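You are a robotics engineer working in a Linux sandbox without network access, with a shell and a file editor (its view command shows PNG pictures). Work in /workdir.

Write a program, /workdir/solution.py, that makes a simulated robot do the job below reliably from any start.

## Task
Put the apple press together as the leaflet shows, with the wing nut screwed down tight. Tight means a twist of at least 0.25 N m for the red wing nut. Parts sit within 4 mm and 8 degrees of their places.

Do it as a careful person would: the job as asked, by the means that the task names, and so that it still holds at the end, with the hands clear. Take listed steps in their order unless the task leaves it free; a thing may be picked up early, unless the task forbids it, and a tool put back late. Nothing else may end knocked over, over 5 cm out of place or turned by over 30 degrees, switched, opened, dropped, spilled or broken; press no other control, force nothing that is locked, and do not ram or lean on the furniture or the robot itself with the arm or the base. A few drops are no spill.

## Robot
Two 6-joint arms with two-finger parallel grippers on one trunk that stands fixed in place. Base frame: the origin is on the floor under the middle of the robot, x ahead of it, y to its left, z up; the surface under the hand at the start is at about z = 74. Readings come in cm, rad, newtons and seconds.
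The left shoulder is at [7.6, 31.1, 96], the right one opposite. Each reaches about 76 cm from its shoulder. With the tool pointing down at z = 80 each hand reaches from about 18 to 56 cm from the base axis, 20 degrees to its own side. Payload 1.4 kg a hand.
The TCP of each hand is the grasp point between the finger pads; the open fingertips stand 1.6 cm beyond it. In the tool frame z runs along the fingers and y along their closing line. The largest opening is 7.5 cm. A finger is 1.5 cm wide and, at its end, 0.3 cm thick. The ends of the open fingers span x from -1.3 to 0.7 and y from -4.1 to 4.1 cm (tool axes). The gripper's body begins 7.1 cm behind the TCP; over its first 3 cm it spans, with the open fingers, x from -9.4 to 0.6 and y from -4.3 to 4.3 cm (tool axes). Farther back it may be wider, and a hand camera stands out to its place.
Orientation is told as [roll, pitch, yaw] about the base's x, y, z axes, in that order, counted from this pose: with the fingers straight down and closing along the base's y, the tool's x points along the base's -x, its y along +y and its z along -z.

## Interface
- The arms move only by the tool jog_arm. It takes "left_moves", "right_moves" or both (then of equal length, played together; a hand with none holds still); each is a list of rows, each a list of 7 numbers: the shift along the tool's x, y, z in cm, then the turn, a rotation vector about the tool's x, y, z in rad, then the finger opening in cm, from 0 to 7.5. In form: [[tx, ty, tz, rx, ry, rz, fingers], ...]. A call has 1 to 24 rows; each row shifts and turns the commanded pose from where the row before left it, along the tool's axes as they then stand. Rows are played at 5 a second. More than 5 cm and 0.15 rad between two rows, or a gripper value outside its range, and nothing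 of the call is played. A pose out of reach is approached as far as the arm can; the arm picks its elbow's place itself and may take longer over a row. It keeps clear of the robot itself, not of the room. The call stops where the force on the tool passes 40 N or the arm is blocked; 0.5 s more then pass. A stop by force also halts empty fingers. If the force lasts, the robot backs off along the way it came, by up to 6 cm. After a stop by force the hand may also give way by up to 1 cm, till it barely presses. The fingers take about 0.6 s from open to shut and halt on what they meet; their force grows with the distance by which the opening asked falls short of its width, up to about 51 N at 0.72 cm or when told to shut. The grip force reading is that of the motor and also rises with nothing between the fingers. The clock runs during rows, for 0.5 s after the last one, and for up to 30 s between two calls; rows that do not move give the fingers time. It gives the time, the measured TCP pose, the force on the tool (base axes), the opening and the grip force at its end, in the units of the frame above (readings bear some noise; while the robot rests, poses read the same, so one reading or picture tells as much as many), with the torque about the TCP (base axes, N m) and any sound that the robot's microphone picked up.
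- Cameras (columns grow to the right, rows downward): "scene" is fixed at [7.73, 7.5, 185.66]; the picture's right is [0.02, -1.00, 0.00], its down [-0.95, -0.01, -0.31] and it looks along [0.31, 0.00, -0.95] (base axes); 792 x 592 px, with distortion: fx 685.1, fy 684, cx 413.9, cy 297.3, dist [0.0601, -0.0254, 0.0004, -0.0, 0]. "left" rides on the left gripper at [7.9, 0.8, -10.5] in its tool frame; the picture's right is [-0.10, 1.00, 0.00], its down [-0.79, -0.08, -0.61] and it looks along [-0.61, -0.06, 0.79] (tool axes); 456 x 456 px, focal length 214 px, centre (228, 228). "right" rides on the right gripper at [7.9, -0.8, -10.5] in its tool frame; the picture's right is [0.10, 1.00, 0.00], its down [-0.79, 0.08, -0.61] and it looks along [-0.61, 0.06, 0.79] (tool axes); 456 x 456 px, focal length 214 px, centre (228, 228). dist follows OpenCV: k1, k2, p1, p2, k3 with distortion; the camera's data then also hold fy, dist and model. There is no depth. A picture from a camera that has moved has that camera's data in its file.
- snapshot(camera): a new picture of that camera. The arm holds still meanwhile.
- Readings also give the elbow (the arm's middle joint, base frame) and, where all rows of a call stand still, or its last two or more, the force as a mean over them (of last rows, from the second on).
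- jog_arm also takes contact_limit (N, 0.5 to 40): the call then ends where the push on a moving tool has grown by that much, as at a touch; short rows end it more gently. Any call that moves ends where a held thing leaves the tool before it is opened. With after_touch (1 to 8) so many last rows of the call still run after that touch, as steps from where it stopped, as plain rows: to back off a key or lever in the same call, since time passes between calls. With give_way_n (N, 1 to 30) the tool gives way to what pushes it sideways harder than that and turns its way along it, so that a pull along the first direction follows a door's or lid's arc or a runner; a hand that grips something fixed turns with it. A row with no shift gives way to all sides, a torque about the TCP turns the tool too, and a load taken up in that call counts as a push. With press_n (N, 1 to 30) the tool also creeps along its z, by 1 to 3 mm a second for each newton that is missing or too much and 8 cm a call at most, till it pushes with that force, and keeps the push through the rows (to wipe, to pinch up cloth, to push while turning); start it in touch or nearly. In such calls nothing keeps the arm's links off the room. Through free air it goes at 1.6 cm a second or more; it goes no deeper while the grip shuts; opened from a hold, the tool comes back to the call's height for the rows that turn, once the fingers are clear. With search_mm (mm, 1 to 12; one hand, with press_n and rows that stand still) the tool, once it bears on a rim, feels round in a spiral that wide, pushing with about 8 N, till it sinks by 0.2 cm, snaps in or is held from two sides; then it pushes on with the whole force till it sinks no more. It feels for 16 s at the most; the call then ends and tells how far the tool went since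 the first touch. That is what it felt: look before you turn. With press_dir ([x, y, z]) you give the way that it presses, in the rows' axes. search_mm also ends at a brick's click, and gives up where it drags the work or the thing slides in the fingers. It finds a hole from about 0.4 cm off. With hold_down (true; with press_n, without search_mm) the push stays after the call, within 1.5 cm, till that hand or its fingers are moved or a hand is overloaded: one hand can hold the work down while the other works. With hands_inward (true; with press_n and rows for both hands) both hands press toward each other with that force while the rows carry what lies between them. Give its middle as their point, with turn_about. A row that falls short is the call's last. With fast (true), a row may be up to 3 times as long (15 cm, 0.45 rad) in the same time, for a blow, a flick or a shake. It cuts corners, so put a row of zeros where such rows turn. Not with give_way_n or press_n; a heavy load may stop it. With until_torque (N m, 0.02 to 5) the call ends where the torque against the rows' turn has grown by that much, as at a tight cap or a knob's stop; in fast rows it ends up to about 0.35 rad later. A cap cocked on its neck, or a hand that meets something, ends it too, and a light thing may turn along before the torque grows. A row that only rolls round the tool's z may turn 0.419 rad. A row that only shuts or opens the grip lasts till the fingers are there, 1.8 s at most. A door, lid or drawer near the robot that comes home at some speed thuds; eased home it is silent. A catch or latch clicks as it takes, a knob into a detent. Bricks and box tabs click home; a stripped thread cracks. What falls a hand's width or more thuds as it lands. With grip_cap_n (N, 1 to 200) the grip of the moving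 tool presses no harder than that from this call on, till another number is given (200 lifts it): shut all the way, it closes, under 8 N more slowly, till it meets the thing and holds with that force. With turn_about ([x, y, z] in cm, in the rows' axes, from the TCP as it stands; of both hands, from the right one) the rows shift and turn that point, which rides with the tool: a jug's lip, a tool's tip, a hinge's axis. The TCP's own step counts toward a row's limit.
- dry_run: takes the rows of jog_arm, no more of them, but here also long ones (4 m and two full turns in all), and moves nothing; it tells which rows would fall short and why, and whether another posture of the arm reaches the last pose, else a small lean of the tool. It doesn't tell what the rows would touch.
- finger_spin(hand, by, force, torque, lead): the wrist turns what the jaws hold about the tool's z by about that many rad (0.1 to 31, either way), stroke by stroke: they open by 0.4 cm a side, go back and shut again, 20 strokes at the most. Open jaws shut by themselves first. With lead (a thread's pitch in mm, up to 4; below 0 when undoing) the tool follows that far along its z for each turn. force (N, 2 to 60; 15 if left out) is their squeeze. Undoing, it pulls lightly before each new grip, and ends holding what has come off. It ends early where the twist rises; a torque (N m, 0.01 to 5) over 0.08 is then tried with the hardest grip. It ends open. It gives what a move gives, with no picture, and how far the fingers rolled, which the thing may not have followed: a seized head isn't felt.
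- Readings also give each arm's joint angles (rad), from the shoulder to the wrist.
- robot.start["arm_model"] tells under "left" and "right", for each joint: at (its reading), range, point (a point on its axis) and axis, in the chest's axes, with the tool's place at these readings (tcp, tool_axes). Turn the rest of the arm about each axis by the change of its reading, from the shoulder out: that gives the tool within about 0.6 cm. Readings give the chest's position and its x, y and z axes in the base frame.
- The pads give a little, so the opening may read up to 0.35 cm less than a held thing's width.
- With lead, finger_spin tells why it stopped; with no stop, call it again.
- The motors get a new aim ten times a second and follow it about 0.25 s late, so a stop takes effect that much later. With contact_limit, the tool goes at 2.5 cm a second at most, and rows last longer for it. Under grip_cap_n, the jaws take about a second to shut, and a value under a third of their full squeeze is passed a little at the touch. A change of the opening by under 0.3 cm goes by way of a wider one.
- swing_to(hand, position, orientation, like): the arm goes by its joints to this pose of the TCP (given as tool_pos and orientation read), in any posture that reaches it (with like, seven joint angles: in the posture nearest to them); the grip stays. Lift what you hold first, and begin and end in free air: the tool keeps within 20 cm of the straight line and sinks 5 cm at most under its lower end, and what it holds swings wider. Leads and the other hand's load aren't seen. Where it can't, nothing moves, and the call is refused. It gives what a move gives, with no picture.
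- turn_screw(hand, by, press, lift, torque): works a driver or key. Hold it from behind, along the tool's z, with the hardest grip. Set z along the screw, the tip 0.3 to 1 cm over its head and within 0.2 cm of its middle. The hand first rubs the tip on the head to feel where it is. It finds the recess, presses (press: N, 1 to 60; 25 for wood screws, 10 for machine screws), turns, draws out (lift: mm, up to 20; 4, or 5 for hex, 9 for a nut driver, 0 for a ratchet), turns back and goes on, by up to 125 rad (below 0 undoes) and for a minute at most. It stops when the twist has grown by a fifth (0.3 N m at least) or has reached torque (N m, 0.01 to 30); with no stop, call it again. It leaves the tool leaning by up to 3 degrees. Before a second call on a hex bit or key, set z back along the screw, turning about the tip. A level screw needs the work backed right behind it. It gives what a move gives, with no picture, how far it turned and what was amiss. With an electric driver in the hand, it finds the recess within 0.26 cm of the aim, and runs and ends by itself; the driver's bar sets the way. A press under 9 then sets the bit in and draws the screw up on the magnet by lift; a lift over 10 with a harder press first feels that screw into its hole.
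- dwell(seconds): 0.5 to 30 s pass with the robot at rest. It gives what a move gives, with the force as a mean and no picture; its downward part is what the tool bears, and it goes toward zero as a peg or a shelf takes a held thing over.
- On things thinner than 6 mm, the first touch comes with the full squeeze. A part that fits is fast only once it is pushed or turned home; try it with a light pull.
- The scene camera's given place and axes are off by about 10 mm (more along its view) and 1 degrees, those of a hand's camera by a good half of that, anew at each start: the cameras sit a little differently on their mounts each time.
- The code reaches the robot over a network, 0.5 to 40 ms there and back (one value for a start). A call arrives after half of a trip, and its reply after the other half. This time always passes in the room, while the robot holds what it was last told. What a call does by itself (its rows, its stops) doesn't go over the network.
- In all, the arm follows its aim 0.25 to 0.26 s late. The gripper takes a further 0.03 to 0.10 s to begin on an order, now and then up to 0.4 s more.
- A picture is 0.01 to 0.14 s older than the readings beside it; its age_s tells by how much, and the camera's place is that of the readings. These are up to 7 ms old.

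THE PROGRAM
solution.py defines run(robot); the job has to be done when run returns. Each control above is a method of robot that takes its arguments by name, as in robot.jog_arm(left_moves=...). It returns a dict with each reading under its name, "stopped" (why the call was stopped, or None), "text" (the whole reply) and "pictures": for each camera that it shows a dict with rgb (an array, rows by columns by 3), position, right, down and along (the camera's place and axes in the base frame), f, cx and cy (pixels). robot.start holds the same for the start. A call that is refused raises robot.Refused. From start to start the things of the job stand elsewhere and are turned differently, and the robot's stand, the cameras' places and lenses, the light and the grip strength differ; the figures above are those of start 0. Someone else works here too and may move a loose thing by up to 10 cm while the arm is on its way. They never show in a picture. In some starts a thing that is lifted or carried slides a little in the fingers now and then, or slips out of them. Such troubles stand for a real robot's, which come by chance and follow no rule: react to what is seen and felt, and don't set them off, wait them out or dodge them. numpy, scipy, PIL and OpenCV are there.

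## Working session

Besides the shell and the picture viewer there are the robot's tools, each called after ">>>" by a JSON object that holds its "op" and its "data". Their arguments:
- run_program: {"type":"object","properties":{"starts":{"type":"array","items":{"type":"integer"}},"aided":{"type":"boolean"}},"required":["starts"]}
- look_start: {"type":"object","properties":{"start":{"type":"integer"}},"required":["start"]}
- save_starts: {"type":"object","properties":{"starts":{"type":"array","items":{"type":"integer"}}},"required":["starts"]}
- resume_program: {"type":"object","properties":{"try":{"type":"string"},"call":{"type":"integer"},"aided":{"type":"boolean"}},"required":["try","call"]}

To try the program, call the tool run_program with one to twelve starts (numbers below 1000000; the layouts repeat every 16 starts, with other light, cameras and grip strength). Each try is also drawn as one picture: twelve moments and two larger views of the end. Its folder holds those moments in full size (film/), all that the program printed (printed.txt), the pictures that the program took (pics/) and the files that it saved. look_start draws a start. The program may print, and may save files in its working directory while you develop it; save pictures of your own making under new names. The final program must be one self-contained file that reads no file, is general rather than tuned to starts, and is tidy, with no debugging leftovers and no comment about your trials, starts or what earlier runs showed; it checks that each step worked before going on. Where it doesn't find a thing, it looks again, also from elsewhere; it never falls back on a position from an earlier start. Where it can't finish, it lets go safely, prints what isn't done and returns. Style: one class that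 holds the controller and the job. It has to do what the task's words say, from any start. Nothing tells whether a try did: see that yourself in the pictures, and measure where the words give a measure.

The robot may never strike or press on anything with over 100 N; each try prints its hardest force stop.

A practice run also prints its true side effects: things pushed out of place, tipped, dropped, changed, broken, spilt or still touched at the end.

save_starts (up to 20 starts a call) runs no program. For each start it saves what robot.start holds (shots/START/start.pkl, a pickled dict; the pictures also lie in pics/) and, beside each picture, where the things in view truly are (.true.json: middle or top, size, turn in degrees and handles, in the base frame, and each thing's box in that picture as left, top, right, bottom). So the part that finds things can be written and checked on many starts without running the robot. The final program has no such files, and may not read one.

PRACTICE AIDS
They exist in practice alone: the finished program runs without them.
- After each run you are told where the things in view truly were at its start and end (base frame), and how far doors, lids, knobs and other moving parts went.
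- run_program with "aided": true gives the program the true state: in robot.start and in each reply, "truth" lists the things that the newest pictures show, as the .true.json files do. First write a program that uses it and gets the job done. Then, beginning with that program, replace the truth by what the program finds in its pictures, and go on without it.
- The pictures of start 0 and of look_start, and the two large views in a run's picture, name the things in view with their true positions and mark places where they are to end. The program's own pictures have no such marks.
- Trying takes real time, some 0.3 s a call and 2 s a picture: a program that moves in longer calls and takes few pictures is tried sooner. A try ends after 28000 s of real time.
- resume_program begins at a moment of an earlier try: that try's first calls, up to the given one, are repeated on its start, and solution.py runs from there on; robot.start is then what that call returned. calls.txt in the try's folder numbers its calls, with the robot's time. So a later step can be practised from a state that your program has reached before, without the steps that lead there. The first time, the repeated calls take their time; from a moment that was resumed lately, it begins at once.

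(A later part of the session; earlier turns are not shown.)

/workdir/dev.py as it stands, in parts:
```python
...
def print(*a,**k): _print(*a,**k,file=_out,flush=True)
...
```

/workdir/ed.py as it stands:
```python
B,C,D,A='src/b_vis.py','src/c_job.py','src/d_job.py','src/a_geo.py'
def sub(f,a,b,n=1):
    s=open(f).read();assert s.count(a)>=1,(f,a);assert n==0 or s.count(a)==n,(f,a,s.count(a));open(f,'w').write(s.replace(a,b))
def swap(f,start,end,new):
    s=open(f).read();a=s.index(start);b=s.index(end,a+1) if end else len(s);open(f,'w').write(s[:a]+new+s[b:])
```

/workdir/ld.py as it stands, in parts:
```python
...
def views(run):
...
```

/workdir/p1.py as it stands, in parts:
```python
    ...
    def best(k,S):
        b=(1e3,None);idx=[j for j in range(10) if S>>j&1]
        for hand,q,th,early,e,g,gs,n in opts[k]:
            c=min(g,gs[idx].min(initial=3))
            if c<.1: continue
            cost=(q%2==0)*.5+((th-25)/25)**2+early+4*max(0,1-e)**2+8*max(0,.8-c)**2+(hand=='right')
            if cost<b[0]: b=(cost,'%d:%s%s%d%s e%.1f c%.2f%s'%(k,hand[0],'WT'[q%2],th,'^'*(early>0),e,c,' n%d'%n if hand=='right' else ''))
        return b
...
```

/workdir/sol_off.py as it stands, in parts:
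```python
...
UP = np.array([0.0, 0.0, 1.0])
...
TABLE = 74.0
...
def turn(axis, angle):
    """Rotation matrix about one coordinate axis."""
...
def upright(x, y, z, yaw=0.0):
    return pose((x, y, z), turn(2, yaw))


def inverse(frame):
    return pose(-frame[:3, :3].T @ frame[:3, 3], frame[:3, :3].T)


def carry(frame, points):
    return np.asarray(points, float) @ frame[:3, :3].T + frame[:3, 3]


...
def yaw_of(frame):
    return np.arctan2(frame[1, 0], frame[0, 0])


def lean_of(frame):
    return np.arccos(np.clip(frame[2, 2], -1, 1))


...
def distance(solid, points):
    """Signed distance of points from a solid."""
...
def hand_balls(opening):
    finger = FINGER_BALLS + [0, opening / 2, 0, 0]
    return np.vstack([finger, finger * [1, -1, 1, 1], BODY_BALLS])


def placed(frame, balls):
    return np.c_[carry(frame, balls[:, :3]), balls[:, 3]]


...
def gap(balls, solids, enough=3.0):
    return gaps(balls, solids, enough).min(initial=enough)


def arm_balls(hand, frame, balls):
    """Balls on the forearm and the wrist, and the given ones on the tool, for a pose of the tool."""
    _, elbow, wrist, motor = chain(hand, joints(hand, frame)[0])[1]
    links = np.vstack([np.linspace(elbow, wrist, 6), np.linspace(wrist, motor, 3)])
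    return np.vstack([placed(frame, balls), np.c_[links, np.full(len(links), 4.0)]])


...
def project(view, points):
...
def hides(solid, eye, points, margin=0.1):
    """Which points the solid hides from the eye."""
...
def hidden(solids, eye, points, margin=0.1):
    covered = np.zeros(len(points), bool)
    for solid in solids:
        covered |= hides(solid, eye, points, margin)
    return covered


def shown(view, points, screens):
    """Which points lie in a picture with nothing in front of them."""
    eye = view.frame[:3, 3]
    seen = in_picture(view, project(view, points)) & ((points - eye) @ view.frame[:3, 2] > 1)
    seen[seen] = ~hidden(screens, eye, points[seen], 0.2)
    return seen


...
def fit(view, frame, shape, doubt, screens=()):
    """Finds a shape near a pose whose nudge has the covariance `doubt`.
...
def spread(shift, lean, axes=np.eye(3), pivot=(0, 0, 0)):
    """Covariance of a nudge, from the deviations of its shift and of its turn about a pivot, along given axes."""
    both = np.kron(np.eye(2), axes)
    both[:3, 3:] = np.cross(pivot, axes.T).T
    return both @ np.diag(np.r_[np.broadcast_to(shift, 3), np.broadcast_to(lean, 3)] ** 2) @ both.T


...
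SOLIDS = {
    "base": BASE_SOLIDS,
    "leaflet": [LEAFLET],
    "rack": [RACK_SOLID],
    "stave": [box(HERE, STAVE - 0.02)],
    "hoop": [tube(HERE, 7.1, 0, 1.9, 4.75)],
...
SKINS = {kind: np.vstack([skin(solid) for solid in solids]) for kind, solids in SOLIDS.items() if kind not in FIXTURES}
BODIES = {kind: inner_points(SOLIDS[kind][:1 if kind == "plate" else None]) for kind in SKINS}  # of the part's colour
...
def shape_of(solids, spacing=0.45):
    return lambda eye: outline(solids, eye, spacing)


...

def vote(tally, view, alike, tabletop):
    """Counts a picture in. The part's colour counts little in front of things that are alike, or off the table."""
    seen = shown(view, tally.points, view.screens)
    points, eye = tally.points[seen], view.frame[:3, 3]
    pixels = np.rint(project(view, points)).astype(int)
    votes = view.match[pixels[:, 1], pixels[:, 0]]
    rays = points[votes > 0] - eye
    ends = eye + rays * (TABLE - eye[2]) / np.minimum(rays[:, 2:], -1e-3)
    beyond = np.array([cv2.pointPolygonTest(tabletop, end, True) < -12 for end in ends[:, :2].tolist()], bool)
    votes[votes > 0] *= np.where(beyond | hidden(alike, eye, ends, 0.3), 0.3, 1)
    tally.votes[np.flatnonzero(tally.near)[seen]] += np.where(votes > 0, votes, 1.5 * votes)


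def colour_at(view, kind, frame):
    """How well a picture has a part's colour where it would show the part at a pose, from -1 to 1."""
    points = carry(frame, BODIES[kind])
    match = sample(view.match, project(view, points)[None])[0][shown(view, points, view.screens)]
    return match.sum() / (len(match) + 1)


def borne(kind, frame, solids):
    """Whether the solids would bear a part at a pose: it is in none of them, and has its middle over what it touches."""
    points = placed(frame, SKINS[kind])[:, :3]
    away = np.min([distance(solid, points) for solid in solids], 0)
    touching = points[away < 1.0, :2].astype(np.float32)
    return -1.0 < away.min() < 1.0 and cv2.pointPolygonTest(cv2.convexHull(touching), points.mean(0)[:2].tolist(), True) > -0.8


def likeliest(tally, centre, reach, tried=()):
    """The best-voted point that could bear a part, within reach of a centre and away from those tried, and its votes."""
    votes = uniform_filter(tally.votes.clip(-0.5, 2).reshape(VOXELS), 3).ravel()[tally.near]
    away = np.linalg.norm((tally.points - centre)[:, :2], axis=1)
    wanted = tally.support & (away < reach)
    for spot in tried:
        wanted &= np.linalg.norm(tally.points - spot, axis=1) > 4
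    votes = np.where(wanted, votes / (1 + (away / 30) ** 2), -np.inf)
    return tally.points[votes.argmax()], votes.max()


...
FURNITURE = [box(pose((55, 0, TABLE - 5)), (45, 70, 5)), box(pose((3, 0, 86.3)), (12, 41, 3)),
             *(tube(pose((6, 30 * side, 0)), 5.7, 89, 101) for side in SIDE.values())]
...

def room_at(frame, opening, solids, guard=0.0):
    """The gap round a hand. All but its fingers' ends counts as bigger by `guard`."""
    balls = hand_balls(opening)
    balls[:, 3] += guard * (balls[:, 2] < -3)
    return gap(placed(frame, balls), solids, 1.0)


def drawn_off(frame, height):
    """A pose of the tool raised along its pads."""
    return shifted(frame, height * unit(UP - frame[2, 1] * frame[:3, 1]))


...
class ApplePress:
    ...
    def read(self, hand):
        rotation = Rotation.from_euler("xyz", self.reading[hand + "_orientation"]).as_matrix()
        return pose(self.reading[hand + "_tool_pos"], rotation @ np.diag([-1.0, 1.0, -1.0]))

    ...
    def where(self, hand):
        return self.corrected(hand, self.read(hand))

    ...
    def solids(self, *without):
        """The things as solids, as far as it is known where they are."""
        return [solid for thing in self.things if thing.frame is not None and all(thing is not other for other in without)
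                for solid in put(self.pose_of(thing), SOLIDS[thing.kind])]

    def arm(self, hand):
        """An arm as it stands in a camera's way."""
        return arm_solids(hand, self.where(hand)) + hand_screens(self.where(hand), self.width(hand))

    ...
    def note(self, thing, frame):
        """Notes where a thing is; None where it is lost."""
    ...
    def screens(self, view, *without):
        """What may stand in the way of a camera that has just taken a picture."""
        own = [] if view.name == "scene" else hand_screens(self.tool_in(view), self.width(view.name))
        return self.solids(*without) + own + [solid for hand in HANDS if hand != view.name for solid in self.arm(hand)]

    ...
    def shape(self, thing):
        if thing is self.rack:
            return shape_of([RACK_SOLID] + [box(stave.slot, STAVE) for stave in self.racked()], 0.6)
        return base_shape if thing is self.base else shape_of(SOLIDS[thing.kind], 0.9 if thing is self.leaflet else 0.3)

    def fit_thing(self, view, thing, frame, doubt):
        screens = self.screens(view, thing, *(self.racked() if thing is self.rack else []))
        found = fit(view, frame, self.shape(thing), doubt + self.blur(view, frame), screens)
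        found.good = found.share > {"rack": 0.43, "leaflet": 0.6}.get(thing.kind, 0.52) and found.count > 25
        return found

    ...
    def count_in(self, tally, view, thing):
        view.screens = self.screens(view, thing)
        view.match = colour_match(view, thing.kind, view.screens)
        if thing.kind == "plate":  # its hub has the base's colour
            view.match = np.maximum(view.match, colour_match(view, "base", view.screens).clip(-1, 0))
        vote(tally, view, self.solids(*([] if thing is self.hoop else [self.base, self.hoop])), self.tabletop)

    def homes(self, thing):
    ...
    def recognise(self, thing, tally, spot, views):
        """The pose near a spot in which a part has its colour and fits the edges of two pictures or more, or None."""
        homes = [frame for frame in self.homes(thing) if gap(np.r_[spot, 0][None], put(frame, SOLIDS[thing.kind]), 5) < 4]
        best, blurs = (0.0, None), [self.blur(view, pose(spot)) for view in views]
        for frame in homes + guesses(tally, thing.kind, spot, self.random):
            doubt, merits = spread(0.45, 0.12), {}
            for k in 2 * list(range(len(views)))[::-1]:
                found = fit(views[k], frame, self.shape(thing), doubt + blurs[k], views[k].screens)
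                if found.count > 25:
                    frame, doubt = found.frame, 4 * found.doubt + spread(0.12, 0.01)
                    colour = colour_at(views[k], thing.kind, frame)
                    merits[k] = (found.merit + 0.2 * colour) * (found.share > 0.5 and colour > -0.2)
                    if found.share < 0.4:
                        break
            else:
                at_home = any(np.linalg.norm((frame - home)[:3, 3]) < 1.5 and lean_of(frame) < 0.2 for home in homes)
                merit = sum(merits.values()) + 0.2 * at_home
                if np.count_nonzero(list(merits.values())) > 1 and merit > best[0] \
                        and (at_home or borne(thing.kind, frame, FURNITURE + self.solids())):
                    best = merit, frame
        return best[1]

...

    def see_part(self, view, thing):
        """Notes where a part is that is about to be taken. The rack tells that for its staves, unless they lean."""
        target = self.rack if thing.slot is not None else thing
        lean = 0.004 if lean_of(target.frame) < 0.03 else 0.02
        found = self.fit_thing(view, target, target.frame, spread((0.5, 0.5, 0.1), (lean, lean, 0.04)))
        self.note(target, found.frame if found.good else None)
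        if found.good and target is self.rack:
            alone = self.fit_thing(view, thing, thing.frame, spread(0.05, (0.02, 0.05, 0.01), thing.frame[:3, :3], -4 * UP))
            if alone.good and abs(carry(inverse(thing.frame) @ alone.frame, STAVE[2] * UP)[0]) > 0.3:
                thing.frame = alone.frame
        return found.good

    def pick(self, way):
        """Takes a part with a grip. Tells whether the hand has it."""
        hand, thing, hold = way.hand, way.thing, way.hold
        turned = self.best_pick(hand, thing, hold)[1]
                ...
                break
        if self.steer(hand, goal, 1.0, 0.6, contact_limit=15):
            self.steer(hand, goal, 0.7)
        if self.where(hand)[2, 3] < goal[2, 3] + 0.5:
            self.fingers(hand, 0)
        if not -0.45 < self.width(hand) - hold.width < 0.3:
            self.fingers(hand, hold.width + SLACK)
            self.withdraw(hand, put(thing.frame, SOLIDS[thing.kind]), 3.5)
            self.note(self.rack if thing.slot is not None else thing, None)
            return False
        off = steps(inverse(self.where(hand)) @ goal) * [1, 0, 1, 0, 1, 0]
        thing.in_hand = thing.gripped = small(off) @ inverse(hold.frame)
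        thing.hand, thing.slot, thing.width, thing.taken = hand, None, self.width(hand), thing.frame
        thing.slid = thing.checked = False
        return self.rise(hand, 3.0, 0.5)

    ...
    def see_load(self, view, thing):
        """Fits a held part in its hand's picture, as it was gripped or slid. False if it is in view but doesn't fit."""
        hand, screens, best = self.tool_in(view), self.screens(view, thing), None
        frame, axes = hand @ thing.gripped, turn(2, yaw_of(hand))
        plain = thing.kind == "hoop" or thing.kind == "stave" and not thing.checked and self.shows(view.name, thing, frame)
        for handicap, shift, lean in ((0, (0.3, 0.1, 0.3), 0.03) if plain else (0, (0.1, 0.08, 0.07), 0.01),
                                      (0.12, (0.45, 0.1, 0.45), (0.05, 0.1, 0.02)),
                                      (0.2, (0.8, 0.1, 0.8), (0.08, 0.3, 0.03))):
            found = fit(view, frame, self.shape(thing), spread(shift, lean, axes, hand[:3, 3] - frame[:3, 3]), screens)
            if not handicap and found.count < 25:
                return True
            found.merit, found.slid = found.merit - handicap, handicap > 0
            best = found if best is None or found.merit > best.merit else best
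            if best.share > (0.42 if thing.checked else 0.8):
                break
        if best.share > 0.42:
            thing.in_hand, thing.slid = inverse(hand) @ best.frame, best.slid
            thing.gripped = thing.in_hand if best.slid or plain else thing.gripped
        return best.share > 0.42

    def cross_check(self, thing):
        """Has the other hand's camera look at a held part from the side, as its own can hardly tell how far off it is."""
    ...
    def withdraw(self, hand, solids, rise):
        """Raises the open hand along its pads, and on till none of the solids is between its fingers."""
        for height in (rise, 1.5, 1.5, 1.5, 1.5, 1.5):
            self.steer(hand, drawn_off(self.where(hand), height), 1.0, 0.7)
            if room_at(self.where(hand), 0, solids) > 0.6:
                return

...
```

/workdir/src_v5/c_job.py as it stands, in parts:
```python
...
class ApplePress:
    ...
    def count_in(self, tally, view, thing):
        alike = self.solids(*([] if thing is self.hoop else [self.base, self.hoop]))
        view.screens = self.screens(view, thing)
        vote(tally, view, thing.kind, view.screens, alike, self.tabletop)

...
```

```bash
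cd /workdir && cat hl.py && echo ---- && cat t28.py && echo ---- && cat ev2.sh && echo ---- && cat dev.py | head -120; cat x9.py; cat drop.py x16.py
```

```text
import pickle,glob,re,sys,os,cv2,numpy as np
os.system('./build.sh >/dev/null; cp solution.py sol_off.py') if not os.environ.get('NB') else 0
from sol_off import *
import sol_off as S
from mont import mont
np.set_printoptions(suppress=True,precision=2,linewidth=200)
def hv(run,lo=0,hi=9999):
    out=[]
    for f in sorted(glob.glob(f'runs/{run}/hv_*.pkl'),key=lambda f:int(f.split('_')[-1][:-4])):
        n=int(f.split('_')[-1][:-4])
        if lo<=n<=hi:
            d,t=pickle.load(open(f,'rb'));v=SimpleNamespace(**d);v.rgb=v.rgb.astype(np.float32);v.truth=t;out.append(v)
    return out
def state(run,tag):
    n,d=pickle.load(open(f'runs/{run}/state_{tag}.pkl','rb'));j=ApplePress.__new__(ApplePress);vars(j).update(d);return j
def show(v): 
    im=(255*(v.rgb/255)**.8).astype(np.uint8)[...,::-1]
    return im.copy()
def up(v,im): return im.copy() if v.name=='scene' else im[::-1,::-1].copy()
----
# offline replay of hunts
from hl import *
import time
def lost_truth(j,thing,V):
    for v in V:
        c=[t for t in v.truth or [] if thing.kind in t['name'] and 'stand' not in t['name']]
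        known=[o.frame[:3,3]+o.frame[:3,:3]@SOLIDS[o.kind][0].frame[:3,3] for o in j.parts if o.kind==thing.kind and o.frame is not None]
        c=[t for t in c if all(np.linalg.norm(k-t['centre'])>2.2 for k in known)]
        if c: return c[0]
def hunts(pat=os.environ.get("RUN","030*")):
    for d in sorted(glob.glob('runs/'+pat)):
        run=d[5:];N=sorted(int(re.findall(r'hunt(\d+)',f)[0]) for f in glob.glob(d+'/state_hunt*.pkl'))
        for a,b in zip(N,N[1:]+[9999]):
            j=state(run,'hunt%d'%a);thing=[t for t in j.parts if t.frame is None][0];V=hv(run,a,b);yield run,a,j,thing,V
def refresh(v):
    "swap in the present base solids"
    k=[i for i,s in enumerate(v.screens) if s.bore==0 and abs(s.half[0]-9.9)<1e-6 and abs(s.half[2]-2.8)<1e-6]
    if k: f=v.screens[k[0]].frame@pose((0,0,2.8));v.screens[k[0]:k[0]+3]=put(f,BASE_SOLIDS)
def count(j,tally,v,thing):
    j.screens=lambda view,*w:view.screens
    j.count_in(tally,v,thing)
if __name__=='__main__':
  for run,a,j,thing,V in hunts():
    if len(sys.argv)>1 and not any(k in '%s/%d/%s'%(run[9:],a,thing.kind) for k in sys.argv[1:]): continue
    for v in V: refresh(v)
    T=lost_truth(j,thing,V)
    tally=new_tally(FURNITURE[:1]+j.solids());count(j,tally,V[0],thing)
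    last=j.base.frame[:3,3] if thing.last is None else thing.last
    s1,v1=likeliest(tally,last,np.inf);s2,v2=likeliest(tally,last,np.inf,[s1])
    o='%s/%d %s'%(run[9:],a,thing.kind)
    if T is None: print(o,'no truth',s1,'%.2f'%v1);continue
    c=np.array(T['centre']);o+=' T%s t%d | d %.0f (%.2f) d %.0f (%.2f)'%(c,T['tilt'],np.linalg.norm(s1-c),v1,np.linalg.norm(s2-c),v2)
    W=[v for v in V[1:] if v.name!='scene' and np.linalg.norm(v.frame[:3,3]-c)<32 and shown(v,c+np.random.default_rng(0).normal(0,1,(30,3))+UP,v.screens).mean()>.5][:3]
    for k,v in enumerate(W):
        count(j,tally,v,thing)
        if k:
            t=time.time();n,vv=likeliest(tally,c,8);f=j.recognise(thing,tally,n,W[:k+1])
            if f is None: o+=' | none(%.2f)'%vv;continue
            m=placed(f,SKINS[thing.kind])[:,:3];m=(m.max(0)+m.min(0))/2
            o+=' | err %.1f lean %.0f %.0fs'%(np.linalg.norm(m-c),lean_of(f)*57.3,time.time()-t);break
    print(o,flush=True)
----
#!/bin/bash
./ev.sh "$@" | sed 's/NOTE //g; s/\[[0-9]* \(stops so far\|hardest press\)[^]]*\]*//g; s/ [a-zA-Z]*@[0-9]*=0\.[0-9]*\/[0-9]*//g; s/  */ /g; s/ NOTRAVEL@[0-9]* NOT-IN//' | grep -v ":\( x\)* in$" | awk '/: NOPICK *$/{n++;if(n>2)next} !/NOPICK/{n=0} {print}' | cut -c1-${W:-330}
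----


# ================================================================ development only
import pickle,time,os
np.set_printoptions(suppress=True,precision=2,linewidth=220)
def overlay(view,items,z=3,crop=None,name=None):
    "items: (frame,shape,screens)"
    im=cv2.resize(np.clip(255*(view.rgb/255)**.8,0,255).astype(np.uint8)[...,::-1],None,fx=z,fy=z,interpolation=cv2.INTER_CUBIC)
    A=[]
    for frame,shape,screens in items:
        px,n,t,_=traced(view,frame,shape,screens)
        if not len(px): continue
        o,s=edge_offsets(view,px,n,t,1.25); A.append(px)
        for p,oo,ss in zip(px,o,s):
            cv2.circle(im,tuple(((p+.5)*z*8-4).astype(int).tolist()),7,(0,255,0) if abs(oo)<.6 and ss>3 else (255,0,255),-1,cv2.LINE_AA,3)
    if crop and A:
        A=np.vstack(A);c=((A.min(0)+A.max(0))/2*z).astype(int); c=np.clip(c,crop//2,np.array(im.shape[1::-1])-crop//2); im=im[c[1]-crop//2:c[1]+crop//2,c[0]-crop//2:c[0]+crop//2].copy()
    if name: cv2.putText(im,name,(3,16),0,.5,(0,255,255),1)
    return im
_fit=fit
MM=np.array([10,10,10,57.3,57.3,57.3])
_out=open('dbg.txt','a');_print=print
def print(*a,**k): _print(*a,**k,file=_out,flush=True)
LOG=[];PEND={};QUIET=False
def fit(view,frame,shape,doubt,screens=()):
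    t=time.time();r=_fit(view,frame,shape,doubt,screens)
    if QUIET: return r
    import sys; who=sys._getframe(1); th=who.f_locals.get('thing'); tag=who.f_code.co_name+(':'+th.kind if th else '')
    print('   fit',getattr(view,'n',''),view.name,tag,'share %.2f/%d'%(r.share,r.count),nudge_between(frame,r.frame)*[1,1,1,57.3,57.3,57.3],'sd',(np.sqrt(np.diag(r.doubt))*[10,10,10,57.3,57.3,57.3]).round(1))
    LOG.append(dict(n=view.n,tag=tag,cam=view.frame.copy(),prior=frame,frame=r.frame,doubt=doubt,screens=[vars(s) for s in screens]))
    if r.share>.3:
        PEND.setdefault('items',[]).append((SimpleNamespace(**vars(view)),r.frame,shape,screens))
    return r
def flush():
    it=PEND.pop('items',None)
    if it:
        v=it[-1][0];os.makedirs('ov',exist_ok=True)
        cv2.imwrite('ov/%03d_%s.jpg'%(v.n,v.name),overlay(v,[(v.frame@inverse(a.frame)@f,s,put(v.frame@inverse(a.frame),c)) for a,f,s,c in it],z=2))
class Spy:
    def __init__(s,r,n=0): s.r=r;s.start=r.start;s.Refused=r.Refused;s.n=n;s.truth=None
    def __getattr__(s,k):
        def f(**a):
            r=getattr(s.r,k)(**a);s.n+=1
            ex=[l for l in r['text'].split('\n') if l and 'stops so far' not in l and 'hardest press' not in l and not l.startswith(('time','left_','right_','chest','left joints','right joints'))]
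            if (ex and k!='snapshot') or r['stopped']: print('   call',s.n,k,r['stopped'],ex)
            if r.get('truth'): s.truth=r['truth']
            return r
        return f
class Dev(ApplePress):
    def picture(self,name):
        flush();v=super().picture(name);v.n=self.robot.n;os.makedirs('raw',exist_ok=True);cv2.imwrite('raw/%03d_%s.png'%(v.n,name),v.rgb[...,::-1].astype(np.uint8))
        LOG.append(dict(n=v.n,tag='picture',name=name,given=v.given,errors=self.errors.copy(),mount=self.mount,width={h:self.width(h) for h in HANDS},truth=self.robot.truth));return v
    def travel(self,hand,frame):
        t=time.time();r=super().travel(hand,frame)
        print('  travel',self.robot.n,hand,frame[:3,3],r,'%.1fs'%(time.time()-t),'t=%.0f'%self.reading['time'],'off',nudge_between(frame,self.where(hand))*[1,1,1,57.3,57.3,57.3]);return r
    def tru(self,name,near=None):
        L=[t for t in self.robot.truth or [] if name in t['name']]
        if near is not None and L: L=[min(L,key=lambda t:np.linalg.norm(np.array(t['centre'])-near))]
        return [(t['centre'],t['yaw'],t['tilt']) for t in L]
    def pick(self,way):
        print('PICK',self.robot.n,way.thing.kind,way.hand,'w',way.hold.width,'tilt',round(np.arccos(-way.hold.frame[2,2])/DEG),'place',getattr(way,'place','move'),'early %.1f'%getattr(way,'early',0),'cost %.1f'%way.cost,way.thing.frame[:3,3])
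        r=super().pick(way);print('  picked',r,self.width(way.hand));return r
    def insert(self,way):
        r=super().insert(way);print('  inserted',self.robot.n,r is not None);return r
    def sight(self,way,pressing=False):
        g=way.thing.gripped;r=super().sight(way,pressing)
        if r is not None: print('   sight',self.robot.n,'press' if pressing else 'free',nudge_between(r,self.pose_of(way.thing))*MM,'slid' if way.thing.slid else '',self.tru(way.thing.kind,self.pose_of(way.thing)[:3,3]))
        return r
    def lower(self,thing,goal,height,stride,gain,give=.85):
        self.trail=[];self.tg=(thing,goal);r=super().lower(thing,goal,height,stride,gain,give);self.tg=None
        if thing.hand: print('   lower',round(height*10,1),r,self.trail if gain is GUIDED else '',nudge_between(goal,self.pose_of(thing))*MM,self.reading[thing.hand+'_force'])
        return r
    tg=None
    def glide(self,hand,nudge,pace=1.0,**o):
        r=super().glide(hand,nudge,pace,**o)
        if self.tg and self.tg[0].hand: self.trail.append(round(10*(self.pose_of(self.tg[0])[2,3]-self.tg[1][2,3])))
        return r
    def swivel(self,hand,angle,pace,**o):
        r=super().swivel(hand,angle,pace,**o)
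        if self.width(hand)<7 and self.nut.frame is not None: print('   swivel',self.robot.n,round(angle*57.3),r,self.width(hand),self.reading[hand+'_ft_torque'][2],self.nut.frame[:3,3],round(yaw_of(self.nut.frame)*57.3))
        return r
    def fingers(self,hand,opening):
        super().fingers(hand,opening)
        if not opening and self.nut.place and abs(self.width(hand)-2.45)>.1 and abs(self.width(hand)-5.93)>.1: print('   shut',self.robot.n,self.width(hand),self.reading[hand+'_grip_force'])
    def see_nut(self,hand,doubt):
        r=super().see_nut(hand,doubt);print('   nut',r,self.nut.frame[:3,3],round(yaw_of(self.nut.frame)*57.3),self.tru('nut'));return r
    def judge(self,thing):
        f=thing.frame;r=super().judge(thing);print('  judge',r,thing.kind,f[:3,3],'base',self.base.frame[:2,3],'lean %.1f'%(lean_of(f)*57.3),self.tru(thing.kind,f[:3,3]));return r
    def set_down(self,thing,then=None):
        print('NOTE setdown@%d'%self.robot.n);r=super().set_down(thing,then);print('NOTE',r);return r
    def hunt(self,thing):
        print('NOTE HUNT %s@%d'%(thing.kind,self.robot.n));self.keep('hunt%d'%self.robot.n);super().hunt(thing)
        print('NOTE found@%d'%self.robot.n,thing.frame[:3,3],'lean %.0f'%(lean_of(thing.frame)*57.3),self.tru(thing.kind,thing.frame[:3,3]))
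    def inspect(self,thing,tally,spot):
        print('NOTE id',spot.round());return super().inspect(thing,tally,spot)
    def recognise(self,thing,tally,spot,views):
        global QUIET
        QUIET=True;t=time.time();r=super().recognise(thing,tally,spot,views);QUIET=False
        print('  recognise',self.robot.n,spot,None if r is None else (r[:3,3],r[:3,2]),'%.0fs'%(time.time()-t));return r
    def count_in(self,tally,view,thing):
        super().count_in(tally,view,thing)
        pickle.dump((vars(view)|dict(match=0,rgb=view.rgb.astype(np.uint8)),self.robot.truth),open('hv_%03d.pkl'%view.n,'wb'))
    def cross_check(self,thing):
        a=self.pose_of(thing);super().cross_check(thing)
        print('NOTE cross@%d'%self.robot.n,thing.checked,'slid' if thing.slid else '',(nudge_between(a,self.pose_of(thing))*MM).round(1))
    def thread_on(self,goal):
        r=super().thread_on(goal);print('NOTE thread@%d'%self.robot.n,r);return r
    def advance(self):
        f=self.open_places()
        if not f or f[0]>9 or len(f)==10: self.keep(str(f[0]) if f else 'screw')
        t=time.time();r=super().advance();print('  step',r,'%.0f s'%(time.time()-t));return r
    def keep(self,tag):
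        flush();d={k:v for k,v in vars(self).items() if k not in('robot','reading')}
        pickle.dump((self.robot.n,d),open('state_%s.pkl'%tag,'wb'));pickle.dump(LOG,open('log.pkl','wb'));print('KEPT',tag,'call',self.robot.n)
    def report(self):
        for h in HANDS:
            e=self.errors[ERRORS[h]];print(h,'q',e[:6]*57.3,'sag',e[6:9]*1e4,'sh',e[9:12],'he',e[12:15],e[15:]*57.3)
        print('base',self.base.frame[:3,3],yaw_of(self.base.frame)*57.3)
def resumed(robot,path):
    n,d=pickle.load(open('/workdir/runs/'+path,'rb'));j=Dev.__new__(Dev);vars(j).update(d);j.robot=Spy(robot,n);j.reading=robot.start
def run(robot):
    j=Dev(Spy(robot));finish(j,j.build)
class Dropper(Dev):
    "opens the fingers part of the way through a carry"
    drops=None;armed=None
    def travel(self,hand,frame):
        L=self.load(hand)
        if L and self.drops and sys._getframe(1).f_code.co_name=='insert':
            key=L[0].kind if L[0].kind!='stave' else 'stave%d'%(10-len(self.open_places()))
            if self.drops.get(key): self.armed=self.drops[key].pop(0)
        return super().travel(hand,frame)
    def play(self,hand,frames,**o):
        if self.armed is None: return super().play(hand,frames,**o)
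        k=int(self.armed*(len(frames)-4));self.armed=None;th=self.load(hand)[0]
        first=max(0,k-18)
        if first and not super().play(hand,frames[:first]): return False
        part=frames[first:k+6];part+=part[-1:]*(k+6-first-len(part))
        rows=[[*map(float,steps(inverse(a)@b)),float(min(7.5,th.width+1.2) if k<=first+i<k+3 else 0)] for i,(a,b) in enumerate(zip([self.aim[hand]]+part,part))]
        print('NOTE DROP',th.kind,'at',(self.corrected(hand,frames[k])@th.in_hand)[:3,3].round(1))
        self.reading=self.robot.jog_arm(**{hand+'_moves':rows});self.aim[hand]=part[-1]
        if self.reading['stopped']: self.aim[hand],self.aim_known[hand]=self.read(hand),False
        self.fingers(hand,0)
        if th.hand: print('NOTE still held');return super().play(hand,frames[k+6:]+frames[-1:])
        return False
import sys
class Capped(Dropper):
    def hunt(self,thing): self.n0=self.robot.n;super().hunt(thing)
    def inspect(self,*a):
        if self.robot.n-self.n0>90: raise RuntimeError('hunt too long')
        return super().inspect(*a)
def run(robot):
    j=Capped(Spy(robot));rg=np.random.default_rng(int(abs(robot.start['left_tool_pos'][0]*1000+robot.start['right_force'][0]*77777+robot.start['pictures']['scene']['f']*1000)))
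    j.drops={'stave%d'%k:[rg.uniform(0,1)] for k in rg.permutation(10)[:3]}
    finish(j,j.build)
```

```bash
cd /workdir && (RUN='031*' timeout 560 python3 t28.py > o_old.txt 2>&1; cat o_old.txt); head -30 t33.py; head -30 t32.py
```

```text
64/94 stave T[43.8  9.9 79. ] t0 | d 3 (0.91) d 22 (0.27) | none(1.46) | err 1.2 lean 0 11s
64/150 stave T[ 30.2 -17.7  74.6] t90 | d 4 (0.87) d 1 (0.78) | err 1.0 lean 90 7s
64/437 stave T[34.4  6.4 74.6] t90 | d 4 (0.93) d 1 (0.87) | err 0.8 lean 91 7s
64/474 stave T[32.1  3.9 74.6] t90 | d 4 (1.00) d 2 (0.98) | err 0.9 lean 90 9s
64/640 spacer T[ 30.3 -38.3  75.7] t0 | d 1 (0.97) d 3 (0.91) | err 1.7 lean 2 6s
64/779 nut T[ 37.3 -29.5  75.5] t0 | d 1 (0.89) d 4 (0.17) | err 1.4 lean 3 7s
67/76 stave T[50.  -6.7 79.8] t102 | d 1 (0.99) d 4 (0.98) | err 0.4 lean 103 8s
67/148 stave T[45.3 25.4 75.4] t90 | d 4 (0.80) d 12 (0.76) | err 0.6 lean 90 7s
67/331 stave T[49.4 17.8 74.6] t90 | d 7 (1.00) d 4 (0.99) | err 0.5 lean 90 7s
67/358 stave T[33.5  5.8 74.6] t90 | d 1 (1.00) d 4 (0.98) | err 0.6 lean 91 7s
67/542 hoop T[60.4 31.5 74.9] t0 | d 6 (1.00) d 6 (0.97) | err 0.3 lean 180 11s
69/138 stave T[57.9  1.2 83. ] t0 | d 16 (0.96) d 17 (0.93)
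69/169 stave T[57.9  1.2 83. ] t0 | d 23 (1.00) d 22 (0.98)
69/272 stave T[ 69.4 -14.8  75.4] t90 | d 2 (0.91) d 3 (0.79) | err 2.4 lean 90 7s
69/396 stave T[ 69.4 -14.8  75.4] t90 | d 36 (0.95) d 39 (0.29)
71/79 stave T[17.6 -7.3  6. ] t90 | d 93 (0.20) d 91 (0.18)
71/117 stave T[17.6 -7.3  6. ] t90 | d 89 (0.26) d 91 (0.20)
71/252 stave no truth [37.5  24.5  82.25] 0.43
71/271 stave no truth [38.   29.   80.75] 0.37
71/289 stave no truth [37.5  24.5  82.25] 0.38
71/301 stave no truth [37.5  24.5  82.25] 0.41
71/357 stave no truth [41.5  25.5  75.25] 0.83
71/526 stave T[43.1 19.5 76.7] t66 | d 3 (0.87) d 2 (0.85) | err 0.8 lean 66 7s
71/538 stave T[43.1 19.5 76.7] t66 | d 1 (1.00) d 4 (0.97) | err 0.8 lean 67 8s
74/77 stave T[ 58.3 -21.7  74.6] t90 | d 5 (0.85) d 2 (0.81) | err 0.3 lean 90 7s
74/223 stave T[49.  17.7 75.2] t90 | d 4 (0.95) d 2 (0.92) | err 0.4 lean 90 7s
74/426 stave T[35.3 13.3 81.8] t0 | d 18 (0.29) d 19 (0.28)
74/449 stave T[35.3 13.3 81.8] t0 | d 18 (0.30) d 21 (0.30)
74/473 stave T[35.3 13.3 81.8] t0 | d 21 (0.30) d 24 (0.30)
74/490 stave T[35.3 13.3 81.8] t0 | d 24 (0.30) d 20 (0.30)
74/512 stave T[35.3 13.3 81.8] t0 | d 25 (0.30) d 23 (0.30)
74/528 stave T[35.3 13.3 81.8] t0 | d 23 (0.30) d 25 (0.30)
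74/548 stave T[35.3 13.3 81.8] t0 | d 22 (0.30) d 23 (0.29)
74/565 stave T[35.3 13.3 81.8] t0 | d 25 (0.30) d 23 (0.30)
74/580 stave T[35.3 13.3 81.8] t0 | d 25 (0.30) d 23 (0.30)
from t28 import *
ims=[]
for run,a,j,thing,V in hunts('031*'):
    if '%s/%d'%(run[9:],a) not in sys.argv[1:]: continue
    v=V[0];T=lost_truth(j,thing,V);print(run,a,T and T['centre'],thing.last)
    m=colour_match(v,thing.kind,v.screens);im=show(v);p=project(v,np.array([42,8,78.])).astype(int);r=130
    ims+=[cv2.resize(x[p[1]-r:p[1]+r,p[0]-r:p[0]+r],(440,440)) for x in [im,np.dstack([(127+127*m).astype(np.uint8)]*3)]]
o=[cv2.imread(glob.glob('runs/031_start67/ov/%d_*'%n)[0])[::-1,::-1][300:740,236:676] for n in (304,314)]+[cv2.imread(glob.glob('runs/031_start64/ov/%d_*'%n)[0])[::-1,::-1][300:740,236:676] for n in (243,767)]
cv2.imwrite('v/a.jpg',np.vstack([np.hstack(ims),np.hstack(o)]))
from t28 import *
ims=[]
for run,a,j,thing,V in hunts('030*'):
    if '%s/%d'%(run[9:],a) not in sys.argv[1:]: continue
    T=lost_truth(j,thing,V);c=np.array(T['centre']);print(run,a,c,T['tilt'])
    tally=new_tally(FURNITURE[:1]+j.solids())
    for v in V[:4]: count(j,tally,v,thing)
    W=V[1:4]
    for v in V[:4]:
        m=colour_match(v,thing.kind,v.screens);im=show(v);p=project(v,c).astype(int);r=40 if v.name=='scene' else 60
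        p=np.clip(p,r,np.array(im.shape[1::-1])-r)
        ims.append(np.vstack([up(v,cv2.resize(x[p[1]-r:p[1]+r,p[0]-r:p[0]+r],(220,220))) for x in [im,np.dstack([(127+127*m).astype(np.uint8)]*3)]]))
    n,vv=likeliest(tally,c,8);print(n,vv,[v.n for v in W])
    for frame in guesses(tally,thing.kind,n,j.random)[:5]:
        o='%s lean %.0f v%.1f'%(frame[:3,3],lean_of(frame)*57.3,votes_for(tally,thing.kind,frame[:3,:3],frame[:3,3]));doubt=spread(.45,.12)
        for view in 2*W[::-1]:
            found=fit(view,frame,j.shape(thing),doubt+j.blur(view,frame),view.screens);o+=' %.2f/%d'%(found.share,found.count)
            if found.count>25: frame,doubt=found.frame,4*found.doubt+spread(.12,.01)
        print(o,frame[:3,3],'%.0f'%(lean_of(frame)*57.3),'v%.1f'%votes_for(tally,thing.kind,frame[:3,:3],frame[:3,3]))
cv2.imwrite('v/a.jpg',np.hstack(ims))
```

```bash
cd /workdir && cat > e.py <<'EOF'
from ed import *
# (a),(b)
swap(D,'    def see_part(','    def pick(','''    def see_part(self, view, thing):
        """Notes where a part is that is about to be taken. The rack tells that for its staves, unless they lean."""
        target = self.rack if thing.slot is not None else thing
        frame = upright(*target.frame[:2, 3], TABLE, yaw_of(target.frame)) if target is self.rack else target.frame
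        lean = 0.004 if lean_of(frame) < 0.03 else 0.02
        found = self.fit_thing(view, target, frame, spread((0.5, 0.5, 0.1), (lean, lean, 0.04)))
        self.note(target, found.frame if found.good else None)
        if found.good and target is self.rack:
            straight, leaning = (fit(view, thing.frame, self.shape(thing), spread(0.12, (0.02, lean, 0.01), thing.frame[:3, :3], -3 * UP),
                                     self.screens(view, thing)) for lean in (0.01, 0.09))
            if leaning.share > 0.45 and leaning.merit > straight.merit + 0.1:
                thing.frame = leaning.frame
        return found.good

''')
# (c)
sub(D,'''            if best.share > (0.42 if thing.checked else 0.8):
                break
        if best.share > 0.42:
''','''            if best.share > (least if thing.checked else 0.8):
                break
        if best.share > least:
''')
sub(D,'        return best.share > 0.42\n\n    def cross_check','        return best.share > least\n\n    def cross_check')
sub(D,'''        frame, axes = hand @ thing.gripped, turn(2, yaw_of(hand))
''','''        frame, axes, least = hand @ thing.gripped, turn(2, yaw_of(hand)), 0.35 if thing is self.nut else 0.42
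''')
# (d)
swap(C,'def room_at(','def drawn_off','''def room_at(hand, frame, opening, solids, guard=0.0):
    """The gap round a hand and its forearm. All of the hand but its fingers' ends counts as bigger by `guard`."""
    balls = hand_balls(opening)
    balls[:, 3] += guard * (balls[:, 2] < -3)
    return gap(arm_balls(hand, frame, balls), solids, 1.0)


''')
sub(D,'room_at(frame, ','room_at(hand, frame, ',0)
sub(D,'room_at(self.where(hand), 0','room_at(hand, self.where(hand), 0')
# (e)
swap(B,'def vote(','def colour_at','''def vote(tally, view, twins, alike, tabletop):
    """Counts a picture in. The part's colour counts little off the table or before things alike, least before its twins."""
    seen = shown(view, tally.points, view.screens)
    points, eye = tally.points[seen], view.frame[:3, 3]
    pixels = np.rint(project(view, points)).astype(int)
    votes = view.match[pixels[:, 1], pixels[:, 0]]
    rays = points[votes > 0] - eye
    ends = eye + rays * (TABLE - eye[2]) / np.minimum(rays[:, 2:], -1e-3)
    beyond = np.array([cv2.pointPolygonTest(tabletop, end, True) < -12 for end in ends[:, :2].tolist()], bool)
    votes[votes > 0] *= np.where(hidden(twins, eye, ends, 0.6), 0.1, np.where(beyond | hidden(alike, eye, ends, 0.3), 0.4, 1))
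    tally.votes[np.flatnonzero(tally.near)[seen]] += np.where(votes > 0, votes, 1.5 * votes)


''')
swap(B,'def borne(','def likeliest','''def mistaken(view, kind, frame, twins):
    """Whether a part at a pose would show just where one of its twins does."""
    eye = view.frame[:3, 3]
    beyond = eye + 2 * (carry(frame, BODIES[kind]) - eye)
    return any(hides(twin, eye, beyond, 0.5).mean() > 0.8 for twin in twins)


def borne(kind, frame, solids):
    """Whether the solids would bear a part at a pose: it is on them, not in them, with its middle over what it touches."""
    points = placed(frame, SKINS[kind])[:, :3]
    away, lower, inner = (np.min([distance(solid, some) for solid in solids], 0)
                          for some in (points, points - 0.3 * UP, carry(frame, BODIES[kind])))
    touching = away < 1.0
    if away.min() < -1.0 or (inner < 0).mean() > 0.35 or not (touching & (lower < away - 0.15)).any():
        return False
    return cv2.pointPolygonTest(cv2.convexHull(points[touching, :2].astype(np.float32)), points.mean(0)[:2].tolist(), True) > -0.8


''')
sub(C,'''        vote(tally, view, self.solids(*([] if thing is self.hoop else [self.base, self.hoop])), self.tabletop)
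''','''        alike = self.solids(*([] if thing is self.hoop else [self.base, self.hoop]))
        vote(tally, view, self.twins(thing), alike, self.tabletop)
''')
sub(C,'''    def arm(self, hand):''','''    def twins(self, thing):
        return self.solids(thing, *(other for other in self.things if other.kind != thing.kind))

    def arm(self, hand):''')
sub(C,'''                    merits[k] = (found.merit + 0.2 * colour) * (found.share > 0.5 and colour > -0.2)
''','''                    own = colour > -0.2 and not mistaken(views[k], thing.kind, frame, self.twins(thing))
                    merits[k] = (found.merit + 0.2 * colour) * (found.share > 0.5 and own)
''')
sub(C,'borne(thing.kind, frame, FURNITURE + self.solids())','borne(thing.kind, frame, FURNITURE + self.solids(self.leaflet))')
EOF
python3 e.py && (RUN='031*' timeout 560 python3 t28.py > o_new.txt 2>&1; cut -c1-130 o_new.txt)
```

```text
64/94 stave T[43.8  9.9 79. ] t0 | d 3 (0.91) d 25 (0.18) | none(1.47) | err 1.1 lean 0 11s
64/150 stave T[ 30.2 -17.7  74.6] t90 | d 4 (0.87) d 1 (0.78) | err 1.0 lean 90 7s
64/437 stave T[34.4  6.4 74.6] t90 | d 4 (0.93) d 1 (0.87) | err 0.8 lean 91 7s
64/474 stave T[32.1  3.9 74.6] t90 | d 4 (1.00) d 2 (0.98) | err 0.9 lean 90 8s
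64/640 spacer T[ 30.3 -38.3  75.7] t0 | d 1 (0.97) d 3 (0.91) | err 1.7 lean 2 6s
64/779 nut T[ 37.3 -29.5  75.5] t0 | d 1 (0.89) d 4 (0.17) | err 1.4 lean 3 6s
67/76 stave T[50.  -6.7 79.8] t102 | d 1 (0.99) d 4 (0.98) | err 0.4 lean 103 7s
67/148 stave T[45.3 25.4 75.4] t90 | d 4 (0.80) d 12 (0.76) | err 0.6 lean 90 8s
67/331 stave T[49.4 17.8 74.6] t90 | d 7 (1.00) d 4 (0.99) | err 0.5 lean 90 7s
67/358 stave T[33.5  5.8 74.6] t90 | d 1 (1.00) d 4 (0.98) | err 0.6 lean 91 7s
67/542 hoop T[60.4 31.5 74.9] t0 | d 6 (1.00) d 6 (0.97) | err 0.4 lean 180 11s
69/138 stave T[57.9  1.2 83. ] t0 | d 16 (0.96) d 17 (0.93)
69/169 stave T[57.9  1.2 83. ] t0 | d 23 (1.00) d 22 (0.98)
69/272 stave T[ 69.4 -14.8  75.4] t90 | d 2 (0.91) d 3 (0.79) | err 2.4 lean 90 6s
69/396 stave T[ 69.4 -14.8  75.4] t90 | d 36 (0.95) d 39 (0.39)
71/79 stave T[17.6 -7.3  6. ] t90 | d 89 (0.15) d 83 (0.11)
71/117 stave T[17.6 -7.3  6. ] t90 | d 89 (0.34) d 84 (0.08)
71/252 stave no truth [38.   29.5  80.75] 0.43
71/271 stave no truth [39.   30.   77.75] 0.41
71/289 stave no truth [38.5  31.5  78.75] 0.41
71/301 stave no truth [38.   29.5  80.75] 0.39
71/357 stave no truth [39.5  33.5  76.75] 0.70
71/526 stave T[43.1 19.5 76.7] t66 | d 3 (0.87) d 2 (0.85) | err 0.8 lean 66 7s
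71/538 stave T[43.1 19.5 76.7] t66 | d 1 (1.00) d 4 (0.97) | err 0.8 lean 67 8s
74/77 stave T[ 58.3 -21.7  74.6] t90 | d 5 (0.85) d 2 (0.81) | err 0.3 lean 90 4s
74/223 stave T[49.  17.7 75.2] t90 | d 4 (0.95) d 2 (0.92) | err 0.4 lean 90 4s
74/426 stave T[35.3 13.3 81.8] t0 | d 3 (0.35) d 6 (0.28)
74/449 stave T[35.3 13.3 81.8] t0 | d 3 (0.31) d 6 (0.24)
74/473 stave T[35.3 13.3 81.8] t0 | d 4 (0.28) d 29 (0.23)
74/490 stave T[35.3 13.3 81.8] t0 | d 5 (0.27) d 30 (0.24)
74/512 stave T[35.3 13.3 81.8] t0 | d 3 (0.25) d 30 (0.20)
74/528 stave T[35.3 13.3 81.8] t0 | d 3 (0.25) d 29 (0.20)
74/548 stave T[35.3 13.3 81.8] t0 | d 3 (0.27) d 30 (0.25)
74/565 stave T[35.3 13.3 81.8] t0 | d 3 (0.24) d 30 (0.21)
74/580 stave T[35.3 13.3 81.8] t0 | d 3 (0.25) d 29 (0.21)
76/117 stave T[33.7 41.1 74.6] t90 | d 5 (0.80) d 1 (0.75) | err 1.5 lean 90 4s
76/246 stave T[42.5  8.9 75.4] t90 | d 1 (0.83) d 4 (0.80) | err 0.8 lean 90 4s
76/365 stave T[32.8 13.1 77.4] t90 | d 4 (0.96) d 2 (0.80) | none(1.99) | err 0.8 lean 90 5s
76/710 collar T[44.5 -3.6 89.9] t0 | d 1 (0.26) d 35 (0.16) | err 0.7 lean 2 1s
```

```bash
cd /workdir && cat ld.py | head -30; ls runs | tail -20; du -sh runs; df -h . | tail -1
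```

```text
for f in('src/a_geo.py','src/b_vis.py','dbg.py'): exec(open('/workdir/'+f).read())
import pickle,glob,json
from mont import mont
np.set_printoptions(suppress=True,precision=2,linewidth=200)
def views(run):
    d=sorted(glob.glob(f'/workdir/runs/{run}*'))[0];L=pickle.load(open(d+'/log.pkl','rb'));P=[l for l in L if l['tag']=='picture'];V={}
    J={n:json.load(open(sorted(glob.glob(d+f'/pics/*_{n}.json'))[0])) for n in('scene','left','right') if glob.glob(d+f'/pics/*_{n}.json')}
    for l in P:
        j=dict(J[l['name']]);j['rgb']=cv2.imread(d+'/raw/%03d_%s.png'%(l['n'],l['name']))[...,::-1];v=view_of(j);v.given=v.frame=l['given'];v.name=l['name'];v.n=l['n'];v.log=l
        v.fits=[a for a in L if a['n']==l['n'] and a['tag']!='picture'];V[v.n]=v
        for a in v.fits: a['screens']=[SimpleNamespace(**s) for s in a['screens']]
        if v.fits: v.frame=v.fits[0]['cam']
    return V
027_start6
028_start6
029_start33
029_start36
029_start39
029_start41
029_start43
029_start46
030_start49
030_start50
030_start52
030_start56
030_start61
030_start63
031_start64
031_start67
031_start69
031_start71
031_start74
031_start76
5.1G	runs
/dev/vda        252G  6.6G   75G   9% /
```

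```bash
cd /workdir && cat > t35.py <<'EOF'
exec(open('ld.py').read())
import sys
shape=shape_of(SOLIDS['stave'],.3)
for run in sys.argv[1:]:
    V=views(run);o=[]
    for n,v in V.items():
        t=[a['tag'] for a in v.fits]
        if t[:2]==['fit_thing:rack','fit_thing:stave']:
            a=v.fits[1];f=a['prior']
            s,l=(fit(v,f,shape,spread(.12,(.02,lean,.01),f[:3,:3],-3*UP),a['screens']) for lean in (.01,.09))
            T=min([x for x in v.log['truth'] if 'stave' in x['name'] and 'rack' not in x['name']],key=lambda x:np.linalg.norm(np.array(x['centre'])-f[:3,3]))
            top=carry(inverse(f)@l.frame,5*UP)[0]
            if T['tilt']>1 or l.merit>s.merit+.04 or abs(top)>.25: o.append('%d t%.0f s%.2f l%.2f(%.2f) top%.2f'%(n,T['tilt'],s.merit,l.merit,l.share,top))
            else: o.append('')
    print(run,len(o),' | '.join(x for x in o if x),flush=True)
EOF
python3 t35.py 031_start64 031_start67 031_start69 031_start71 031_start74 031_start76
```

```text
031_start64 10 
031_start67 12 304 t7 s0.17 l0.58(0.79) top1.11 | 314 t7 s0.18 l0.63(0.83) top1.09 | 324 t7 s0.18 l0.52(0.71) top1.08
031_start69 10 
031_start71 24 400 t0 s0.18 l0.21(0.31) top1.40 | 402 t0 s0.20 l0.21(0.29) top-1.20 | 477 t0 s0.15 l0.22(0.30) top-1.48 | 493 t18 s0.27 l0.23(0.30) top-1.97 | 519 t7 s0.31 l0.48(0.59) top-1.21 | 655 t0 s0.19 l0.31(0.40) top0.24 | 666 t0 s0.16 l0.20(0.28) top1.10 | 677 t0 s0.17 l0.17(0.23) top-1.08 | 688 t0 s0.21 l0.20(0.33) top1.40 | 699 t0 s0.21 l0.21(0.30) top1.05 | 710 t0 s0.15 l0.30(0.42) top-0.26 | 721 t0 s0.26 l0.24(0.35) top-1.53 | 732 t0 s0.19 l0.21(0.28) top-0.67 | 743 t0 s0.19 l0.17(0.25) top-1.88 | 754 t0 s0.21 l0.22(0.32) top0.48
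031_start74 9 
031_start76 10 
```

```bash
cd /workdir && cat > e.py <<'EOF'
from ed import *
sub(D,'''            self.note(self.rack if thing.slot is not None else thing, None)
            return False
''','''            racked, thing.slot = thing.slot is not None, None
            for missed in [thing] + [self.rack] * racked:
                self.note(missed, None)
            return False
''')
EOF
python3 e.py; cat t10.py | head -40
```

```text
# offline planning test on all layouts
import time,sys,json
exec(open('solution.py').read())
from lib0 import truth,load
np.set_printoptions(suppress=True,precision=1,linewidth=200)
B=json.load(open('bases.json'))
KIND={'beech stave':('stave',0),'steel hoop':('hoop',.95),'round pressing plate':('plate',2.15),'spacer block':('spacer',1.75),'brass thrust collar':('collar',.6),'red wing nut':('nut',1.5)}
class R: Refused=Exception
def make(i):
    r=R();r.start=load(i);j=ApplePress(r);j.reading=dict(r.start)
    for h in HANDS: setp(j,h,tool((24, 47 * SIDE[h], 104), 0.7 * SIDE[h], 15 * DEG))
    v=view_of(r.start['pictures']['scene']);v.name='scene';j.first_base=HERE
    b=B[str(i)];j.note(j.base,upright(b[0],b[1],RING_TOP));j.first_base=j.base.frame
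    j.doubt[:3,:3]*=1e-3;DEVIATIONS[:3]=[.06,.06,.003];j.see_base(v)
    j.find(v,j.leaflet);j.find(v,j.rack);T=truth(i)
    for t in j.parts[10:]:
        c=[x for x in T if KIND.get(x['name'],[0])[0]==t.kind and all(o.frame is None or o.kind!=t.kind or np.linalg.norm(o.frame[:2,3]-x['centre'][:2])>1 for o in j.parts)]
        j.note(t,upright(*c[0]['centre'][:2],TABLE,np.radians(c[0]['yaw'])) if c else upright(40,-12,TABLE))
    j.tabletop=cv2.convexHull(np.vstack([skin(s)[:, :2] for s in j.solids(j.leaflet)]).astype(np.float32))
    return j
def setp(j,h,f):
    j.reading[h+'_tool_pos']=f[:3,3];j.reading[h+'_orientation']=Rotation.from_matrix(f[:3,:3]@np.diag([-1.,1,-1])).as_euler('xyz');j.aim[h]=f
def trav(j,h,f):
    t=time.time();c=route(h,j.where(h),f,j.balls(h),j.obstacles(h),.15*len(j.load(h)),j.random);setp(j,h,f)
    return ('FAIL' if c is None else '%dc'%len(c))+('/%.0fs'%(time.time()-t) if time.time()-t>1.5 else '')
if __name__=='__main__':
  for i in map(int,sys.argv[1:]):
    j=make(i);out=[]
    while j.open_places():
        fr=j.open_places();k=PLACES[fr[0]].kind;t=time.time()
        w=j.plan_stave([s for s in j.loose('stave') if s.slot is None][:1] or j.racked()) if k=='stave' else j.plan_part(j.loose(k)[0],fr[0]);dt=time.time()-t
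        if not np.isfinite(w.cost): out.append(k+' NOWAY');th=j.loose(k)[0];th.slot=None;th.place=fr[0];th.frame=j.base.frame@PLACES[fr[0]].frame;continue
        if not hasattr(w,'place'):
            r=j.best_rest(w.hand,w.thing,w.hold,w.then);w.thing.slot=None;j.note(w.thing,r.frame);out.append('relay %s %s %.0f'%(w.hand[0],r.frame[:2,3],w.cost)+' plan%.0fs'%dt);continue
        h,th=w.hand,w.thing;o=OTHER[h];a=trav(j,o,tool((24, 47 * SIDE[o], 104), 0.7 * SIDE[o], 15 * DEG)) if j.where(o)[2,3]<103 else ''
        j.opening[h]=j.reading[h+'_gripper_width']=w.hold.width+1.6;g=th.frame@j.best_pick(h,th,w.hold)[1]@w.hold.frame
        b=trav(j,h,shifted(g,3.6*UP));th.hand=h;th.slot=None;th.in_hand=inverse(w.hold.frame);j.opening[h]=0;j.reading[h+'_gripper_width']=w.hold.width
        seat=j.base.frame@PLACES[w.place].frame@w.turned;c=trav(j,h,shifted(seat,(PLACES[w.place].mouth+1.3)*UP)@w.hold.frame)
        eye=carry(seat@w.hold.frame,j.mount[h][:3,3])+2.5*UP;bl=k=='stave' and hidden(j.solids(th),eye,carry(seat,[(0,0,-2),UP])).any();a+='FBLIND'*int(bl)
        j.note(th,seat);th.place=w.place;j.reading[h+'_gripper_width']=w.hold.width+.9
```

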